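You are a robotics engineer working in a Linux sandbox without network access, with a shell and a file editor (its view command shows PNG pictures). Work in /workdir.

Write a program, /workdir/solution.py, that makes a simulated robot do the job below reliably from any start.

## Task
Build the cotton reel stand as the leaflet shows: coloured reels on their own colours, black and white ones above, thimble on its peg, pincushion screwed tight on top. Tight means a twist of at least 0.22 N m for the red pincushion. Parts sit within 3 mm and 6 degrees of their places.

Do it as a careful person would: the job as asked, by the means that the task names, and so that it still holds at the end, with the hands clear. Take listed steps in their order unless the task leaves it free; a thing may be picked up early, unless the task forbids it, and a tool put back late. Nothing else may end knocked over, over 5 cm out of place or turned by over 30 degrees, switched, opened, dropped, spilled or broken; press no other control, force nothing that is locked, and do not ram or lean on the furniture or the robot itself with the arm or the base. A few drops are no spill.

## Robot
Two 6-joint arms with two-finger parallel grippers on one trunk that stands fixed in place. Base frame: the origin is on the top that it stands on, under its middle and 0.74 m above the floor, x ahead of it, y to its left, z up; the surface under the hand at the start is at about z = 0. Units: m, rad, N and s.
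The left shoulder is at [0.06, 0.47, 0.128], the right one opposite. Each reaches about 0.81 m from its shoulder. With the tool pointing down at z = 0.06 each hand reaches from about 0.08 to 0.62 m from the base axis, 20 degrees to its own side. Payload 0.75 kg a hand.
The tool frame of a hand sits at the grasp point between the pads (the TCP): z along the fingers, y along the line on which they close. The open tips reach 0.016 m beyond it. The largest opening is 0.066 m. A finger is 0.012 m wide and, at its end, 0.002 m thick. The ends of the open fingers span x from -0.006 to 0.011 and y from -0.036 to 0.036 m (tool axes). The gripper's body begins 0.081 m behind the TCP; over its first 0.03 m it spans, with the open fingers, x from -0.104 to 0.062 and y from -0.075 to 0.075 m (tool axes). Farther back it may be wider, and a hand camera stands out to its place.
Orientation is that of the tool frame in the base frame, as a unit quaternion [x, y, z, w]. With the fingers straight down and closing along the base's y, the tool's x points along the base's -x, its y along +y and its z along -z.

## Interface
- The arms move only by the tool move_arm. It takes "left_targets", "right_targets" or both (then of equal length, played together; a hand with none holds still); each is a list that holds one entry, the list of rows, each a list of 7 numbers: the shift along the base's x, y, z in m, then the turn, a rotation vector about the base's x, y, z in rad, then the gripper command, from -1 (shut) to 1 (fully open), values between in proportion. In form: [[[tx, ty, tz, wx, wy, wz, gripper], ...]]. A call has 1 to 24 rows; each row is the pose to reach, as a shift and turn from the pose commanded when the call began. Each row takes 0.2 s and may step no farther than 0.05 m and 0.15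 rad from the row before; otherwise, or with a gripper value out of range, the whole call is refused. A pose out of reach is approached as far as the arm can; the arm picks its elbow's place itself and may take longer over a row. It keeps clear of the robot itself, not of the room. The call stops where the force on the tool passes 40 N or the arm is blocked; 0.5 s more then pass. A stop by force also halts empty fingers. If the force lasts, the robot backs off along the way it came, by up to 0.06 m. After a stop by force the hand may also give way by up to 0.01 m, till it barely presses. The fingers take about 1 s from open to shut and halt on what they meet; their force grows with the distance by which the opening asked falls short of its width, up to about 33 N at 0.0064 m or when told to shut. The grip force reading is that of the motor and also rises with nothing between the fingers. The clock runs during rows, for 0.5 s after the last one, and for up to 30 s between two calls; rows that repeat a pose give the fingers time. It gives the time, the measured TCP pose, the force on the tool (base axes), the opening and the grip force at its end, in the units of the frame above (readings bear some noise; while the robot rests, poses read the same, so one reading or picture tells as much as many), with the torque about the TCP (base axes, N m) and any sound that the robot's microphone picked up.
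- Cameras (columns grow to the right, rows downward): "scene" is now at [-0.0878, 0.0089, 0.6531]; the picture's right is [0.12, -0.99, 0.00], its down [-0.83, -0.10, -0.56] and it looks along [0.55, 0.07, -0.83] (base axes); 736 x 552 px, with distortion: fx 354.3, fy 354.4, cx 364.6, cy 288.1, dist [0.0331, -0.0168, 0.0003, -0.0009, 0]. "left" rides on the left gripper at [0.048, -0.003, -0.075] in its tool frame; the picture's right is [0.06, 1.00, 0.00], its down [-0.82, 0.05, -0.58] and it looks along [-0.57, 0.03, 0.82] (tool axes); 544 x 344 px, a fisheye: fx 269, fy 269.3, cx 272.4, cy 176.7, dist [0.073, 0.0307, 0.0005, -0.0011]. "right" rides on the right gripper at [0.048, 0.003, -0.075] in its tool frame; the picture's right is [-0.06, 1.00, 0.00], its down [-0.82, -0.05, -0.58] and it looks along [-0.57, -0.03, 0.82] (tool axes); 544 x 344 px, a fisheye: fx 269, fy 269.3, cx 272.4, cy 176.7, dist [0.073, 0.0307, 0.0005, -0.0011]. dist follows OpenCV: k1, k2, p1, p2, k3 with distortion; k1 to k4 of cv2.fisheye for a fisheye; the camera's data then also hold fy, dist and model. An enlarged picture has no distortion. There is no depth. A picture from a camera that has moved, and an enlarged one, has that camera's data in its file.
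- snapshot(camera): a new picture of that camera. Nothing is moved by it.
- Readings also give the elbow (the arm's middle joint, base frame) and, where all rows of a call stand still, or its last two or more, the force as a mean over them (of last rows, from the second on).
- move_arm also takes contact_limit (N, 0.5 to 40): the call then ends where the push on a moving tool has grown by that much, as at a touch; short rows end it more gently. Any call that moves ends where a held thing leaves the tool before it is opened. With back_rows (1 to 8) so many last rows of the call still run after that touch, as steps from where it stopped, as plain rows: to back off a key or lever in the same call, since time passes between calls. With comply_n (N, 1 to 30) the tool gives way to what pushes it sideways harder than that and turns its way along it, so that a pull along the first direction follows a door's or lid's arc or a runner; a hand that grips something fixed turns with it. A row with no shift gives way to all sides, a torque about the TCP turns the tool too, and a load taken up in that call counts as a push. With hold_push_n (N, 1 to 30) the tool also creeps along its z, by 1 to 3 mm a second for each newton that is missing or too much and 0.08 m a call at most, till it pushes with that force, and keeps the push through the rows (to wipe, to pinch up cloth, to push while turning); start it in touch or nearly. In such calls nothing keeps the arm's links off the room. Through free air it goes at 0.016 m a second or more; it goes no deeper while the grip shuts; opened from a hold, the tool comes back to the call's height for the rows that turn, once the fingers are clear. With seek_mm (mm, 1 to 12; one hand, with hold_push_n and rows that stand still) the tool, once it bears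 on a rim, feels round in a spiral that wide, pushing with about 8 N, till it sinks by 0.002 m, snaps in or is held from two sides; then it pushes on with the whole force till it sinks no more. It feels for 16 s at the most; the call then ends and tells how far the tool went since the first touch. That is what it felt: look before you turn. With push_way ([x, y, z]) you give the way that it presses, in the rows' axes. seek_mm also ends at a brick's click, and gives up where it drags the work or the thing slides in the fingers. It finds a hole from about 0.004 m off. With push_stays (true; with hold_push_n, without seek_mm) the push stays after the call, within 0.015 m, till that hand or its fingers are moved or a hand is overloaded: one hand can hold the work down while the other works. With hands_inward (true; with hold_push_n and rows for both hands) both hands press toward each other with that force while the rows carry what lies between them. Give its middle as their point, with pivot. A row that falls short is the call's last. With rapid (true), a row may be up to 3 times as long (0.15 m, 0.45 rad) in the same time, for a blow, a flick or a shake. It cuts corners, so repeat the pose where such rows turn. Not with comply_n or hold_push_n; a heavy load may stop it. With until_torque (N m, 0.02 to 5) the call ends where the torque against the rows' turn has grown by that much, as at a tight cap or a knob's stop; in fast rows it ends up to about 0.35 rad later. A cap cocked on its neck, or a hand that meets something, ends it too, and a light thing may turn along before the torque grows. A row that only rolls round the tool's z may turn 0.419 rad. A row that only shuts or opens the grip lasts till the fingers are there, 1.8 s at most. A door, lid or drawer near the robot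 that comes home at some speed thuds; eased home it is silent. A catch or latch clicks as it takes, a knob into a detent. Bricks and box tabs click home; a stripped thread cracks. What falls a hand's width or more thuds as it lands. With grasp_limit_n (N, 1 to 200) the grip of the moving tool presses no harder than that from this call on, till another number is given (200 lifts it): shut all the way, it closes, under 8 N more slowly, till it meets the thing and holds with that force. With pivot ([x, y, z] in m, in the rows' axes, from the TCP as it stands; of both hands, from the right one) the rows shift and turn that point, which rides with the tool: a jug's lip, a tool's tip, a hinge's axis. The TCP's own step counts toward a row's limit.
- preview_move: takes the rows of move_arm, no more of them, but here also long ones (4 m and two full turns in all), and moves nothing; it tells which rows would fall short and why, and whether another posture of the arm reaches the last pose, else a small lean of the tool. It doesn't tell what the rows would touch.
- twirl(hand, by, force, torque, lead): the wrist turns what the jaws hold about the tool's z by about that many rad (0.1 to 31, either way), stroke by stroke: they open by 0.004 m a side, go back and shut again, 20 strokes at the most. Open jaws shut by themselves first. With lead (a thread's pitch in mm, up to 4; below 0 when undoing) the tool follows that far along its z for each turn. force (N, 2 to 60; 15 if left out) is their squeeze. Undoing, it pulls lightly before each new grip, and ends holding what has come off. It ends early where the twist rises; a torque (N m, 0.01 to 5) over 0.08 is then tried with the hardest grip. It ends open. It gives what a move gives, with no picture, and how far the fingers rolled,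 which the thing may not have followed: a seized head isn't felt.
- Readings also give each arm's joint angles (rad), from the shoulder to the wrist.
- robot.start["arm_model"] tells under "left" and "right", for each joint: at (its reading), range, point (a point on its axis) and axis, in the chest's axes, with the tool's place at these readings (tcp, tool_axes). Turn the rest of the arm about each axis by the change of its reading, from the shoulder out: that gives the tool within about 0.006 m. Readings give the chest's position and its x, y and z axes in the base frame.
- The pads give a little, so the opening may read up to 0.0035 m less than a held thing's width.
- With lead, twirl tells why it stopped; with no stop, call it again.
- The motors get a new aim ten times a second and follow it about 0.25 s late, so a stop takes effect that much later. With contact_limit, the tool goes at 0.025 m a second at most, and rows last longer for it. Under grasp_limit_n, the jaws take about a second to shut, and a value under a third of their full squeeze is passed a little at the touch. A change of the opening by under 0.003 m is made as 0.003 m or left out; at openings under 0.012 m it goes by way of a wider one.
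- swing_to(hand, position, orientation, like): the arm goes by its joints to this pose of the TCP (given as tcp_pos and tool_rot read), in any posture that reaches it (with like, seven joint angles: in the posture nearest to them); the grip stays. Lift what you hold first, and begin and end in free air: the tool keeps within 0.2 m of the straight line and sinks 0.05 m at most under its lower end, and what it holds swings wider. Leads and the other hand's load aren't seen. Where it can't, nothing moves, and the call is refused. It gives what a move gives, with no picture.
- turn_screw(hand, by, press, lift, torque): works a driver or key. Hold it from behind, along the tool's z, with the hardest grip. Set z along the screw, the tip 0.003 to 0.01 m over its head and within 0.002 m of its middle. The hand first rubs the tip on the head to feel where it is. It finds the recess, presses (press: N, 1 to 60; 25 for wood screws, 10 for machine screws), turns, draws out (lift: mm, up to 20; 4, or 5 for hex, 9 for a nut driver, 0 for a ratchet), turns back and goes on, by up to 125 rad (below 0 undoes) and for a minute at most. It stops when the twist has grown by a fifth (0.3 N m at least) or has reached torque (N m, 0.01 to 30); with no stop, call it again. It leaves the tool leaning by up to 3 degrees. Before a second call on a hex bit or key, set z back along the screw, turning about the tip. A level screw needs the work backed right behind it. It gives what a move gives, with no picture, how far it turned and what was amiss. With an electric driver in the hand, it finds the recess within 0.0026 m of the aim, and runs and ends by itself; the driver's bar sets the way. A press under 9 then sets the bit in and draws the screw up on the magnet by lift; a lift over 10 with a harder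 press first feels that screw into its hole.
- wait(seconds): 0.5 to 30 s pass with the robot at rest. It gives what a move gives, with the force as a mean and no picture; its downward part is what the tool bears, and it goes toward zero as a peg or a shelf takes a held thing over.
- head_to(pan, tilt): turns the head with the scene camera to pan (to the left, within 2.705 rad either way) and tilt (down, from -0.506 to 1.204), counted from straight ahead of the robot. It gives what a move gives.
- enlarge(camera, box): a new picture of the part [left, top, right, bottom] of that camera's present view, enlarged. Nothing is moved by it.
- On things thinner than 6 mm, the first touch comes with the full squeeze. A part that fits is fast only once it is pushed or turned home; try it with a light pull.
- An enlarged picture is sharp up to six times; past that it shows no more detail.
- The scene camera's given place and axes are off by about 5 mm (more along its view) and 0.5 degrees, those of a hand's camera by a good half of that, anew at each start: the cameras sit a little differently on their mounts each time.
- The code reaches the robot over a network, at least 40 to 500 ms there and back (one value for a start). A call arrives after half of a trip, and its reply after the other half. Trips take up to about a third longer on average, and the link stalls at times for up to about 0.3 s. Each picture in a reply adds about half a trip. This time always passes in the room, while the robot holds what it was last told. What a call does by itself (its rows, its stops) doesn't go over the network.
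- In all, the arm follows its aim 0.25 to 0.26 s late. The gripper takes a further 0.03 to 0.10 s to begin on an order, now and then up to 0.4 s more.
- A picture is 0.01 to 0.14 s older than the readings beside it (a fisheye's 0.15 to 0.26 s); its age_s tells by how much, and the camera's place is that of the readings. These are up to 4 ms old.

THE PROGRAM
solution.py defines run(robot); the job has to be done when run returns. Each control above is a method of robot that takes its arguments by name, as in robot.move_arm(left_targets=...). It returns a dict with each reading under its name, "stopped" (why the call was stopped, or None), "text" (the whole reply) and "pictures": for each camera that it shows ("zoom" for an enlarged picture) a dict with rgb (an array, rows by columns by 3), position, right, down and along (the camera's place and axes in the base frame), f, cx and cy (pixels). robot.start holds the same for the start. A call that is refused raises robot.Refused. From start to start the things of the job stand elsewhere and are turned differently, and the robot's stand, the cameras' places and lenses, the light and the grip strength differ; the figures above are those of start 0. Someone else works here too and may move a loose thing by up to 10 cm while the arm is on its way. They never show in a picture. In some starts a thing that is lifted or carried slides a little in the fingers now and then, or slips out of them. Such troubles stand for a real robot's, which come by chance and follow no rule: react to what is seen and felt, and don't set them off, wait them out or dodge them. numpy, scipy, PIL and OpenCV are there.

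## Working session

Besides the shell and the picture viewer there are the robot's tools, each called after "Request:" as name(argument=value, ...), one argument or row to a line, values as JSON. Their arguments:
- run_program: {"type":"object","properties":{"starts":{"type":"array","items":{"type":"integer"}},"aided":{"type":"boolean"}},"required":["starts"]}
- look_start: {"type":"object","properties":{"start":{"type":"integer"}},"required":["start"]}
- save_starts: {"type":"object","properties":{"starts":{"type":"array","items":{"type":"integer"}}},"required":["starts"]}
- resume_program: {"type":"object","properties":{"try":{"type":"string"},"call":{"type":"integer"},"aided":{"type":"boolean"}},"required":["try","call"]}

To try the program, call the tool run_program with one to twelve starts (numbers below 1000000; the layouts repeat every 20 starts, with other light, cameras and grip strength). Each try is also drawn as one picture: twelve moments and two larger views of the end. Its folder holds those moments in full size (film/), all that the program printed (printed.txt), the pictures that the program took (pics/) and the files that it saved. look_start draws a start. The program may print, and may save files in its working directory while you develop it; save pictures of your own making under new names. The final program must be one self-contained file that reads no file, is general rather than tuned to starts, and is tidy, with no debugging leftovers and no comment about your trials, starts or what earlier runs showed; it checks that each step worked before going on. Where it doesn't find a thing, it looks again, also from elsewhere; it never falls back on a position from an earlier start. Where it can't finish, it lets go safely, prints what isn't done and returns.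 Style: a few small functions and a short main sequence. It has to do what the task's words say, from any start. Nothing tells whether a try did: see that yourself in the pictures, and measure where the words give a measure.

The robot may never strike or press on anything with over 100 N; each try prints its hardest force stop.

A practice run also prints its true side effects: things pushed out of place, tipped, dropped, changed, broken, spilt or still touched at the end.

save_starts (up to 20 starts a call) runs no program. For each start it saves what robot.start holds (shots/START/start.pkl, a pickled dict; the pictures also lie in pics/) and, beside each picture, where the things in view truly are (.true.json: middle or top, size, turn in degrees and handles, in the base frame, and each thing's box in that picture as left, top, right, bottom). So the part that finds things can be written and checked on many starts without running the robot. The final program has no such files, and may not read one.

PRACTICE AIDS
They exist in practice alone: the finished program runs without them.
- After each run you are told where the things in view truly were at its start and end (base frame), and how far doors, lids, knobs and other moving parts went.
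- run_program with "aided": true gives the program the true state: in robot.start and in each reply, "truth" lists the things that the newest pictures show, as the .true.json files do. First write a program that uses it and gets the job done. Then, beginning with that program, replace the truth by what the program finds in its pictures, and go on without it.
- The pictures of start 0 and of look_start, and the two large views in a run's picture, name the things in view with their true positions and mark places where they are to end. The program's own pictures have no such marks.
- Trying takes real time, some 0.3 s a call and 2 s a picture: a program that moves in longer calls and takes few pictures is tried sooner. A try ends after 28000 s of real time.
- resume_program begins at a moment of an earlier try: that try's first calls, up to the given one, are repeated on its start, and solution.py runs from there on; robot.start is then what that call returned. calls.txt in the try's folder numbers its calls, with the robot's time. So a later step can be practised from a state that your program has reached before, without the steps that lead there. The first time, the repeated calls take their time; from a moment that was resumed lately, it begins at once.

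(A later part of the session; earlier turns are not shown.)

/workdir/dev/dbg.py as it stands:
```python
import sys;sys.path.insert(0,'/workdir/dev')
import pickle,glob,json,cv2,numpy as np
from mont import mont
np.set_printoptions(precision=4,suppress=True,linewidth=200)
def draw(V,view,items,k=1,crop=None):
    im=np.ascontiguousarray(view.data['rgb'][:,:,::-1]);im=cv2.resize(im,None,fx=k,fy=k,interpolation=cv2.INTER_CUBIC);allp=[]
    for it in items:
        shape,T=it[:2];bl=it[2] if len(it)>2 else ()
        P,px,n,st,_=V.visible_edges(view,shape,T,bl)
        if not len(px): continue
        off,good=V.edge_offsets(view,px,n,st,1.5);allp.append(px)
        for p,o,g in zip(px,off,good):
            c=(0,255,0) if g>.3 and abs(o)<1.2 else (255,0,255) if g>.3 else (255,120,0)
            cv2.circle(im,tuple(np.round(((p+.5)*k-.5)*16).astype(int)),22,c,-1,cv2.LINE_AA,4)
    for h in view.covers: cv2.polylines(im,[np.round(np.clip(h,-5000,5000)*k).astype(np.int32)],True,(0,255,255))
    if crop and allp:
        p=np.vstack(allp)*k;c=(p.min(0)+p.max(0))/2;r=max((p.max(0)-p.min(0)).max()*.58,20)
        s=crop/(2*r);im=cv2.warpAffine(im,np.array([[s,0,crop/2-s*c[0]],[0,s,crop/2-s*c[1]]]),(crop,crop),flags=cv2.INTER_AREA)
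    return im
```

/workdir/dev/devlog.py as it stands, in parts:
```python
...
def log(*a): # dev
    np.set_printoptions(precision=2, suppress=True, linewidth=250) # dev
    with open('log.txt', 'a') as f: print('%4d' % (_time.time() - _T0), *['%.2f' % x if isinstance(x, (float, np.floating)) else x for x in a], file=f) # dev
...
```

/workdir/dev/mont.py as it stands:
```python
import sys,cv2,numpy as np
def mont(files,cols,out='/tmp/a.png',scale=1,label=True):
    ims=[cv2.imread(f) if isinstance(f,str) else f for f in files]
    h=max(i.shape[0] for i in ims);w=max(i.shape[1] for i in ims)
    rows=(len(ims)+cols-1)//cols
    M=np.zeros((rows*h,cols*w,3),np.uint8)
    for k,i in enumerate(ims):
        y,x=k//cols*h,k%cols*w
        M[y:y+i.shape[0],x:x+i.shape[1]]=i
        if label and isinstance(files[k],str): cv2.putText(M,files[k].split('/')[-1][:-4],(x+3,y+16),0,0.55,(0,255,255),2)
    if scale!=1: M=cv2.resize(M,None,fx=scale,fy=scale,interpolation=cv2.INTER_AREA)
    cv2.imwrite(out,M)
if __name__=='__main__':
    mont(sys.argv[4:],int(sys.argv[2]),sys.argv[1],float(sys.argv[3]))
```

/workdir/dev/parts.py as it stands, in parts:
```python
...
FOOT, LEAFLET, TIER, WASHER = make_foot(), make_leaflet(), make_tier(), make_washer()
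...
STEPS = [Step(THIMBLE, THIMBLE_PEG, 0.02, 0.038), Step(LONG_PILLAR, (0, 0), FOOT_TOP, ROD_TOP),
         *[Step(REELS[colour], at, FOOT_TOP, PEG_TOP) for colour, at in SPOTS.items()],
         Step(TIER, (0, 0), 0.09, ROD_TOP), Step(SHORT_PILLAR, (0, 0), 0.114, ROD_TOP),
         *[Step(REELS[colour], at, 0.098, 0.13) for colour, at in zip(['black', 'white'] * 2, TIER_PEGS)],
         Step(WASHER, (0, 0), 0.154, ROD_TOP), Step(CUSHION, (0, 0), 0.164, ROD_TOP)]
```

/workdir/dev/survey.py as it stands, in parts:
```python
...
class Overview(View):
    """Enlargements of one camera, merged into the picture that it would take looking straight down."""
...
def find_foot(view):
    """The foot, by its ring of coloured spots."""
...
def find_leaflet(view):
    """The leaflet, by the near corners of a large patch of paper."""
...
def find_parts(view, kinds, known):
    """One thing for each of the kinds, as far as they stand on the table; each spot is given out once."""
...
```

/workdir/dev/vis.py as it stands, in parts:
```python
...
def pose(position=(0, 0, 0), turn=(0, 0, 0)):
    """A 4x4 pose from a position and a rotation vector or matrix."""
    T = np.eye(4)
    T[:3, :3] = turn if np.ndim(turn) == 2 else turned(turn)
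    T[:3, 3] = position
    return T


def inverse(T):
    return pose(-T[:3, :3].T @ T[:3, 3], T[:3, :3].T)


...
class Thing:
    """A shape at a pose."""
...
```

View /workdir/start0/pics/000_scene.png

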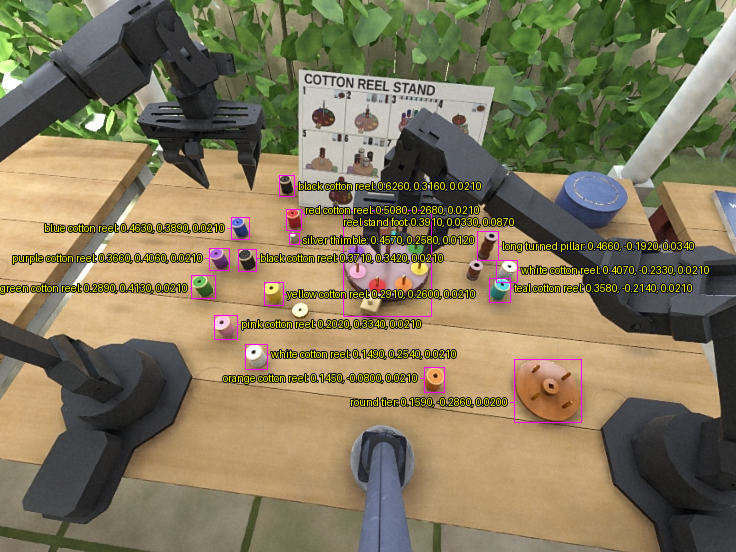

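```bash
cd /workdir && cat runs/008_start3/log.txt | cut -c1-220; cat dev/x_servo.py; cat runs/011_start8/log.txt | cut -c1-200 | head -70; ls runs/011_start8
```

```text
  14 survey 18 of 18 foot [326.  -5.   0.   0.   0. -90.] k001
  17  cal left 0.81 [ 3.5  1.9  2.1  0.9 -2.5 -1.4] k002
  19  cal left 0.84 [-0.6  1.3  0.3  0.1 -0.3  0.2] k003
  21  cal left 0.83 [-1.2 -1.   0.1 -0.2 -0.  -0.1] k004
  23  cal left 0.82 [-0.1  0.  -0.5 -0.  -0.  -0. ] k005
  25  cal left 0.78 [-0.1 -0.4 -0.2 -0.  -0.1 -0.1] k006
  27  cal left 0.79 [ 0.3 -0.2 -0.  -0.  -0.  -0. ] k007
  29  cal left 0.83 [ 0.2 -0.1 -0.  -0.  -0.  -0. ] k008
  31  cal left 0.83 [-0.1 -0.1 -0.   0.   0.   0. ] k009
  31  state [ -0.68   0.01   0.7    1.94   0.15   0.47 -17.39  -5.88   8.2   52.5    0.6   -8.13  -2.98  -4.28   1.32   2.84  -2.22   0.47]
  35  cal right 0.82 [ 5.2 -3.3 -2.8 -1.6 -1.6 -1. ] k010
  37  cal right 0.77 [ 2.   2.1  1.4 -0.2  0.2 -0.1] k011
  39  cal right 0.84 [ 0.4 -1.  -0.2 -0.   0.1 -0. ] k012
  41  cal right 0.81 [ 0.1  0.1 -0.   0.  -0.1  0. ] k013
  43  cal right 0.84 [ 0.4  0.2 -0.2  0.1 -0.2  0. ] k014
  45  cal right 0.85 [ 0.5  0.2 -0.1 -0.  -0.1 -0. ] k015
  47  cal right 0.83 [-0.3 -0.1 -0.2 -0.  -0.1 -0. ] k016
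  49  cal right 0.83 [ 0.  -0.2  0.   0.   0.  -0. ] k017
  49  state [  0.72   0.67   2.96   4.23   1.15  -0.28  -9.81  -4.43  -5.79  49.98  -4.71 -42.48  -4.24   3.58   0.69   0.99  -8.44  -0.1 ]
  49 plan thimble {('l', 20): 8, ('l', 10): 7, ('l', 0): 6, ('l', 28): 7, ('l', 36): 4, ('l', 44): 2, ('r', 44): -1} {('l', 20): 7, ('l', 10): 7, ('l', 0): 6, ('l', 28): 6, ('l', 36): 3, ('l', 44): 1, ('r', 20): 7, ('r',
  53 pick thimble left 20 0.66 [ 0.4  1.4 -0.2 -0.   0.   0. ] k018
  56   at [ 0.   0.2 -0.5 -0.  -0.   0.2]
  56   width 18.20 12.40
  60  watch 0.39 [ 0.1  0.2  0.  -0.  -0.   0. ] k019
  61   load 0.36 [-1.  -0.4  0.6  0.1  0.6 -0. ] sd [0.8 1.3 1.  1.4 1.5 0.1]
  61   stand 0.81 [-0.2 -0.5  0.4 -0.  -0.   0.1] k020
  67   over [ 1.1  1.3  1.1  0.1  0.1 -0.2] [-0.8  3.4 -1.4]
  68   enter [ 0.6 -1.4  5.8 -0.6 -0.2  0.5] [-0.3  0.5  4.9]
  70  watch 0.39 [-0. -0.  0. -0.  0. -0.] k021
  71   load 0.38 [-1.2  0.2  0.7  0.2  1.1 -0.1] sd [0.8 1.3 1.  1.5 1.5 0.1]
  71   stand 0.80 [ 0.  -0.4  0.6 -0.  -0.   0.1] k022
  76   over [ 1.5  0.1 -0.4 -0.1  0.1 -0. ] [ 2.  -4.  -2.5]
  77   enter [-0.3 -0.3  1.8 -0.1 -0.5 -0.1] [ 0.5 -2.7  2. ]
  78   seat [-0.6 -0.4  1.4 -0.1 -0.4 -0.2] [-0.6  0.3  7.2]
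  81   check 0.39 [-0.3  0.7 -0.3 -0.  -0.   0. ] k023
  81 plan long pillar {('r', 20): 8, ('r', 10): 7, ('r', 0): 6, ('r', 28): 6, ('r', 36): 5, ('r', 44): 2} {('l', 28): 5, ('l', 36): 6, ('l', 44): 4, ('r', 28): 5, ('r', 36): 6, ('r', 44): 4}
  85 pick long pillar right 36 0.65 [ 3.4  1.9  0.5  0.1 -0.   0. ] k024
  88   at [ 0.9 -1.1  0.1  0.1 -0.  -0.3]
  89   width 24.70 12.80
  94  watch 0.79 [-0.  -0.1 -0.  -0.  -0.  -0. ] k025
  95   load 0.74 [ 0.9 -0.1 -2.1  0.2 -0.1 -0.2] sd [0.2 0.3 0.2 0.4 0.3 0.1]
  95   stand 0.00 [0. 0. 0. 0. 0. 0.] k026
 101   over [-0.8  1.9  1.1 -0.1 -0.3  0.3] [-2.7 -5.6 -2.2]
 102   enter [ 0.5  0.8  1.7  0.2 -0.   0.2] [2.9 7.7 1.9]
 106   seat [-0.5 -0.3  3.6  0.7 -0.2  0.5] [1.6 1.  3. ]
 109   check 0.00 [0. 0. 0. 0. 0. 0.] k027
 109 plan yellow reel {('l', 20): 8, ('l', 10): 7, ('l', 0): 6, ('l', 28): 6, ('l', 36): 3, ('l', 44): 2} {('l', 28): 4, ('l', 36): 4, ('l', 44): 3, ('r', 20): 9, ('r', 10): 7, ('r', 0): 6, ('r', 28): 8, ('r', 36): 7, ('
 113 pick yellow reel left 28 0.67 [ 0.6 -0.4 -2.1 -0.  -0.1 -0. ] k028
 117   at [ 0.2 -0.2  0.7  0.1 -0.1  0.1]
 117   width 29.50 13.50
 126  watch 0.69 [ 0.  -0.   0.  -0.  -0.  -0.1] k029
 126   load 0.62 [ 0.4 -0.9 -1.3 -0.5 -0.1  0.3] sd [0.3 0.2 0.3 0.3 0.4 0.1]
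 127   stand 0.68 [-0.7 -0.1 -0.1  0.  -0.   0.1] k030
 132   over [ 1.8  1.  -0.4  0.3 -0.2  0.2] [  4.1 -12.2   0.1]
 134   enter [ 1.2 -0.1  4.1 -0.4 -0.3  0.2] [  3.9 -13.   -0.2]
 136  watch 0.64 [-0.  0. -0. -0. -0.  0.] k031
 137   load 0.62 [-0.2  0.5 -0.6 -0.1 -0.3  0.1] sd [0.3 0.2 0.3 0.3 0.4 0.1]
 137   stand 0.67 [-0.5 -0.1  0.1  0.  -0.1  0. ] k032
 143   over [ 0.4 -1.   7.  -0.9 -0.4 -0. ] [  5.2 -15.    1. ]
 145   enter [ 0.3  0.4  2.6 -0.2 -0.5 -0.1] [0.2 4.6 0.7]
 147   seat [ 1.2  0.5  3.7 -0.5 -0.   0.2] [-0.3 -0.9  2.3]
 150   check 0.70 [ 2.   0.2 -1.6  0.  -0.  -0. ] k033
 150 plan green reel {('l', 20): 7, ('l', 10): 7, ('l', 0): 6, ('l', 28): 6, ('l', 36): 3, ('l', 44): 2} {('l', 36): 2, ('l', 44): 3, ('r', 20): 8, ('r', 10): 6, ('r', 0): 6, ('r', 28): 7, ('r', 36): 4, ('r', 44): 3}
 151 TROUBLE there is no clear way for the left arm
from plan import *
from devlog import *
def run(robot):
    A=[Arm(robot,h) for h in ('left','right')];rng=np.random.default_rng(0)
    for a in A:
        a.follow([lifted(a,a.joints,.26,.57),a.joints_for(pointing([.3,a.chain.shoulder[1],.28],0,.25))])
    P=np.array([-.005,0,.03])
    for a in A:
        s=np.sign(a.chain.shoulder[1])
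        for i in range(10):
            r=rng.uniform(.4,.58);az=-s*rng.uniform(.1,.35);T=pointing(a.chain.shoulder*[1,1,0]+[r*np.cos(az),r*np.sin(az),rng.uniform(.13,.19)],az+rng.uniform(-.6,.6),rng.uniform(.35,.6))
            E=[];err=lambda G: E.append(((apply(a.tool(),P)-apply(G,P))*1e3).round(1))
            q=a.joints_for(raised(T,.015));up=lifted(a,q,T[2,3]+.05,.585);a.follow([up,.9*q+.1*up,q]);err(raised(T,.015))
            for g in (.008,.003): a.line(raised(T,g));err(raised(T,g))
            t=a.reply['time_s'];a.settle(raised(T,.003),P,.0005);err(raised(T,.003));t=a.reply['time_s']-t
            a.line(raised(T,-.004),.004,free=False);err(raised(T,-.004))
            a.line(raised(T,-.03),.008,free=False);err(raised(T,-.03))
            a.line(raised(T,.03),.012);err(raised(T,.03))
            log(a.hand[0],'%.2f'%r,*E,'%.0f'%t)
        log(a.friction.state*1e3)
        a.follow([a.joints_for(pointing([.3,a.chain.shoulder[1],.28],0,.25))])
   8 l 0.51 [-4.9 -6.9 -6.8] [-0.4  0.8 -0.7] [ 0.6  0.8 -0.6] [-0.2  0.1 -0.7] [-0.2 -0.2 -0.8] [-1.5  0.2 -0.2] [-0.4 -0.1 -1.2] 2
  15 l 0.56 [ 0.5 -3.5  1. ] [-0.2  0.  -1. ] [ 0.6  0.5 -0.5] [-0.2  0.2 -1.4] [ 0.4 -0.9  1.6] [-0.3 -0.7  1.4] [0.8 0.2 0.7] 2
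  22 l 0.55 [-1.1  3.2 -1.4] [-0.2 -2.2  1.2] [-0.1 -1.5 -0.4] [-0.1 -0.7 -0. ] [-0.5  0.2 -1.6] [-0.6  0.5 -0.1] [ 0.2  0.2 -1.5] 4
  29 l 0.43 [-1.5 -0.3  1.7] [0.4 0.2 1.8] [ 0.4 -0.3  0.8] [ 0.4 -0.3  0.8] [0.3 1.1 0.5] [0.1 0.7 2. ] [-0.1  0.9  0.6] 0
  34 l 0.41 [ 1.8 -1.9  4.2] [-0.5  0.5 -1.3] [0.1 0.3 0.1] [0.1 0.3 0.1] [-0.8  0.5  0.2] [-0.8 -0.3  0.2] [-0.9  1.6 -1.2] 0
  41 l 0.47 [-0.8 -3.4 -1.2] [0.8 0.2 0.4] [0.8 0.5 0.2] [ 0.3 -0.  -1.3] [-0.2 -0.2 -0.5] [-0.6 -0.3 -0.2] [-0.4 -1.1 -0.8] 4
  47 l 0.52 [ 1.   3.5 -1.6] [-0.9 -1.  -0.5] [-0.4 -1.4  0.5] [-0.4  0.   0.1] [-0.9  1.3 -2.4] [-0.4  0.8 -0.5] [-0.9  0.6 -1.6] 1
  52 l 0.46 [ 1.7 -1.8  2. ] [-0.2  1.   1.1] [-0.8  1.   1.7] [0.2 0.4 1.2] [-0.3  0.   1.1] [ 0.  -0.4  2.3] [ 0.3  0.3 -0.2] 1
  59 l 0.50 [-1.3  0.3 -1.4] [0.3 0.7 0.8] [ 0.7  0.4 -1. ] [-0.9 -0.5 -3.7] [-0.2  0.2  0.6] [-1.1  0.6  0.5] [ 1.1  1.5 -1.4] 4
  65 l 0.56 [-0.2  0.3 -1.5] [-0.4 -0.6 -0.7] [-0.8 -0.7  1.1] [ 0.1  0.3 -0.2] [-0.4 -0.4  0.4] [-1.3 -0.2  1.3] [ 0.4 -1.1 -0.4] 1
  65 [  7.65 -21.9   15.57 -19.39 -28.83  13.41   1.9   10.31   5.74   1.63   2.91   1.7 ]
  71 r 0.54 [-1.9  4.7 -1.1] [ 0.1 -1.1 -7.1] [-0.4  0.2 -2.8] [-0.4  0.2 -2.8] [-0.3  0.6 -3.4] [-0.4 -1.  -0.5] [ 0.2 -0.8 -8.2] 0
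  78 r 0.43 [1.1 0.6 5.4] [-0.9 -0.   2.4] [-0.7  0.2  2. ] [-0.4  0.2  0.2] [0.1 0.1 1.1] [-0.6 -0.2 -0.1] [ 0.8 -0.2 -4.9] 1
  84 r 0.47 [-0.8 -1.3  2.7] [-0.7  0.1  0.2] [-1.2  0.8 -0.8] [-0.3 -0.3 -2.7] [-0.3 -0.1 -0.3] [ 0.2 -0.2  0.7] [ 1.3 -1.  -5. ] 3
  89 r 0.52 [ 0.9 -0.4  9.2] [-1.1 -0.3 -6.2] [-0.4  0.3 -1.6] [-0.4  0.3 -1.6] [ 0.9 -0.8  2.4] [ 0.5 -0.7  0.7] [ 1.1  0.5 -7.1] 0
  96 r 0.51 [-0.1 -1.9  5. ] [-0.6 -0.6 -1.5] [-0.5  2.1  1.8] [-1.2  0.2 -2.8] [-0.7  1.2  1.1] [-0.6  0.6  1.2] [ 0.1  1.3 -5.7] 4
 102 r 0.48 [ 1.  -1.3  0.8] [-0.5  0.5  0.6] [-0.8  0.6  2.7] [-0.3  0.3  2.4] [-0.   0.1  3.4] [-0.3 -0.1  3. ] [ 0.7  0.4 -0.2] 1
 109 r 0.54 [ 0.4 -0.4  1.9] [-1.2  1.4  1.1] [ 0.1  1.2 -0.1] [-0.4 -0.2 -4.1] [-0.4  0.6 -0.2] [-1.2  0.4  0.9] [ 0.2  0.8 -5.9] 4
 115 r 0.53 [1.9 1.1 1.8] [-0.6  1.   0.4] [-0.3 -1.9  2.2] [-0.1 -0.2  2. ] [-0.5  1.6  4.5] [-0.5  1.   4.8] [-0.1  0.9 -0.3] 1
 123 r 0.57 [-0.2 -2.7  3.1] [-0.1 -1.  -0.3] [-0.9  1.6  0.3] [-0.5  1.2 -1.6] [0.  0.6 0.8] [-0.2 -0.   0.2] [ 1.8  1.  -2.6] 4
 128 r 0.57 [ 0.1 -1.5  3.2] [ 0.3  1.8 -2.4] [-1.9  1.6 -1.5] [-0.4  0.  -2.9] [ 0.2 -0.4 -0.3] [-0.4 -0.5  2.9] [ 0.8  0.4 -1.4] 2
 128 [  6.34 -18.91   2.41 -23.17 -11.59  12.3    2.48   7.17   9.37   1.89   3.89   1.8 ]
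calls.txt
film
film.png
log.txt
pics
printed.txt
solution.py
```

```bash
cd /workdir && ls shots shots/0 shots/0/pics && python3 -c "
import json
d=json.load(open('shots/0/pics/000_scene.true.json'))
print(type(d)); 
for t in (d if isinstance(d,list) else d.get('things',d)): print(str(t)[:230])
" | head -8; cat dev/t_sur.py; ls -l --time-style=full-iso runs/007_start*/log.pkl | awk '{print $7,$9}'; tail -5 runs/008_start3/calls.txt | cut -c1-200
```

```text
shots:
0
1
10
11
12
13
14
15
16
17
18
19
2
3
4
5
6
7
8
9

shots/0:
pics
start.pkl

shots/0/pics:
000_left.json
000_left.png
000_left.true.json
000_right.json
000_right.png
000_right.true.json
000_scene.json
000_scene.png
000_scene.true.json
<class 'dict'>
{'name': 'reel stand foot', 'centre': [0.391, 0.033, 0.087], 'size': [0.196, 0.235, 0.174], 'yaw': -102.0, 'tilt': 0, 'foot_top_z': [0.0, 0.174], 'box': [343, 210, 431, 316]}
{'name': 'red cotton reel', 'centre': [0.508, 0.268, 0.021], 'size': [0.032, 0.03, 0.042], 'yaw': 13.0, 'tilt': 0, 'foot_top_z': [0.0, 0.042], 'box': [286, 209, 301, 230]}
{'name': 'orange cotton reel', 'centre': [0.145, -0.08, 0.021], 'size': [0.032, 0.03, 0.042], 'yaw': -51.0, 'tilt': 0, 'foot_top_z': [0.0, 0.042], 'box': [424, 367, 444, 392]}
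{'name': 'yellow cotton reel', 'centre': [0.291, 0.26, 0.021], 'size': [0.032, 0.03, 0.042], 'yaw': -156.0, 'tilt': 0, 'foot_top_z': [0.0, 0.042], 'box': [264, 282, 283, 305]}
{'name': 'green cotton reel', 'centre': [0.289, 0.413, 0.021], 'size': [0.032, 0.03, 0.042], 'yaw': -131.0, 'tilt': 0, 'foot_top_z': [0.0, 0.042], 'box': [191, 275, 215, 298]}
{'name': 'teal cotton reel', 'centre': [0.358, -0.214, 0.021], 'size': [0.032, 0.03, 0.042], 'yaw': -87.0, 'tilt': 0, 'foot_top_z': [0.0, 0.042], 'box': [489, 278, 510, 302]}
{'name': 'blue cotton reel', 'centre': [0.463, 0.389, 0.021], 'size': [0.032, 0.03, 0.042], 'yaw': 77.0, 'tilt': 0, 'foot_top_z': [0.0, 0.042], 'box': [231, 217, 249, 239]}
from dbg import *
from survey import *
import time
np.set_printoptions(precision=2,suppress=True,linewidth=200)
names={'round tier':TIER,'silver thimble':THIMBLE,'long turned pillar':LONG_PILLAR,**{c+' cotton reel':k for c,k in REELS.items()}}
KIT = [TIER, CUSHION, *REELS.values(), REELS['white'], REELS['black'], LONG_PILLAR, SHORT_PILLAR, WASHER, THIMBLE]
import vis,io,contextlib,re
for n in map(int,sys.argv[1:]):
    st,pics,q=pickle.load(open(glob.glob(f'/workdir/runs/00[78]_start{n}/log.pkl')[0],'rb'));t0=time.time();v=Overview(pics[1:])
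    tr=json.load(open(f'/workdir/shots/{n%20}/pics/000_scene.true.json'))['things']
    f=tr[0];y=np.radians(f['yaw']);F=pose(np.r_[np.array(f['centre'][:2])+.0195*np.array([-np.sin(y),np.cos(y)]),0],[0,0,y])
    T,s,I=find_foot(v);v.eye=F@inverse(T)@v.eye
    known=[Thing(FOOT,F)]+find_leaflet(v)
    b=io.StringIO()
    with contextlib.redirect_stdout(b): found=find_parts(v,KIT,known)
    print(n,'foot %.2f'%s,'%.1fs'%(time.time()-t0),len(found),re.sub(r' reel|0\.|[\[\]]','',b.getvalue()))
    for t in tr[1:]:
        d=min([np.linalg.norm(x.pose[:2,3]-t['centre'][:2]) for x in found if x.kind is names[t['name']]],default=9)
        if d>.005: print('   BAD',t['name'],d)
    cv2.imwrite(f'/tmp/s{n}.png',draw(vis,v,[(x.kind,x.pose) for x in known+found]))
18:02:36.337718764 runs/007_start0/log.pkl
18:02:21.429718219 runs/007_start1/log.pkl
18:02:44.945719079 runs/007_start2/log.pkl
18:02:25.097718353 runs/007_start3/log.pkl
18:02:43.201719015 runs/007_start4/log.pkl
18:02:23.445718293 runs/007_start5/log.pkl
18:02:36.145718757 runs/007_start6/log.pkl
18:02:30.661718557 runs/007_start7/log.pkl
18:02:34.509718697 runs/007_start8/log.pkl
18:02:22.373718254 runs/007_start9/log.pkl
146 250.2 s move_arm
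147 252.4 s move_arm
148 253.7 s move_arm
149 256.0 s move_arm
150 256.4 s snapshot
```

```bash
cd /workdir && cat > dev/mk_layouts.py <<'EOF'
from dbg import *
from survey import *
KIT=[s.kind for s in STEPS];out={}
for n in range(10):
    st,pics,q=pickle.load(open(f'/workdir/runs/007_start{n}/log.pkl','rb'));v=Overview(pics[1:])
    tr=json.load(open(f'/workdir/shots/{n%20}/pics/000_scene.true.json'))['things']
    f=tr[0];y=np.radians(f['yaw']);F=pose(np.r_[np.array(f['centre'][:2])+.0195*np.array([-np.sin(y),np.cos(y)]),0],[0,0,y])
    T,s,I=find_foot(v);v.eye=F@inverse(T)@v.eye
    known=[Thing(FOOT,F)]+find_leaflet(v)
    out[n]=[(t.kind.name,t.pose) for t in known+find_parts(v,KIT,known)]
    print(n,F[:2,3].round(3),known[1].pose[:2,3].round(3),len(out[n]))
pickle.dump(out,open('/workdir/dev/layouts.pkl','wb'))
EOF
cd dev && python3 mk_layouts.py; python3 -c "
import json
for n in range(10,20):
    tr=json.load(open(f'/workdir/shots/{n}/pics/000_scene.true.json'))['things'];print(n,tr[0]['centre'],tr[0]['yaw'],len(tr))
"
```

```text
0 [0.41  0.029] [0.56  0.063] 20
1 [ 0.33 -0.04] [ 0.52  -0.051] 20
2 [0.344 0.024] [0.545 0.015] 20
3 [0.326 0.   ] [ 0.521 -0.   ] 20
4 [ 0.388 -0.047] [ 0.567 -0.042] 20
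5 [0.376 0.05 ] [0.561 0.031] 20
6 [ 0.352 -0.021] [ 0.515 -0.002] 20
7 [0.292 0.049] [0.522 0.062] 20
8 [ 0.326 -0.082] [ 0.471 -0.047] 20
9 [ 0.333 -0.092] [ 0.52  -0.113] 20
10 [0.306, -0.1, 0.087] -90.0 16
11 [0.296, -0.093, 0.087] -98.0 16
12 [0.359, -0.05, 0.087] -91.0 16
13 [0.217, -0.123, 0.087] 93.0 16
14 [0.306, -0.1, 0.087] -90.0 16
15 [0.308, -0.126, 0.087] -84.0 16
16 [0.339, -0.057, 0.087] -87.0 16
17 [0.304, -0.037, 0.087] -98.0 16
18 [0.363, -0.066, 0.087] 91.0 16
19 [0.259, 0.074, 0.087] -88.0 16
```

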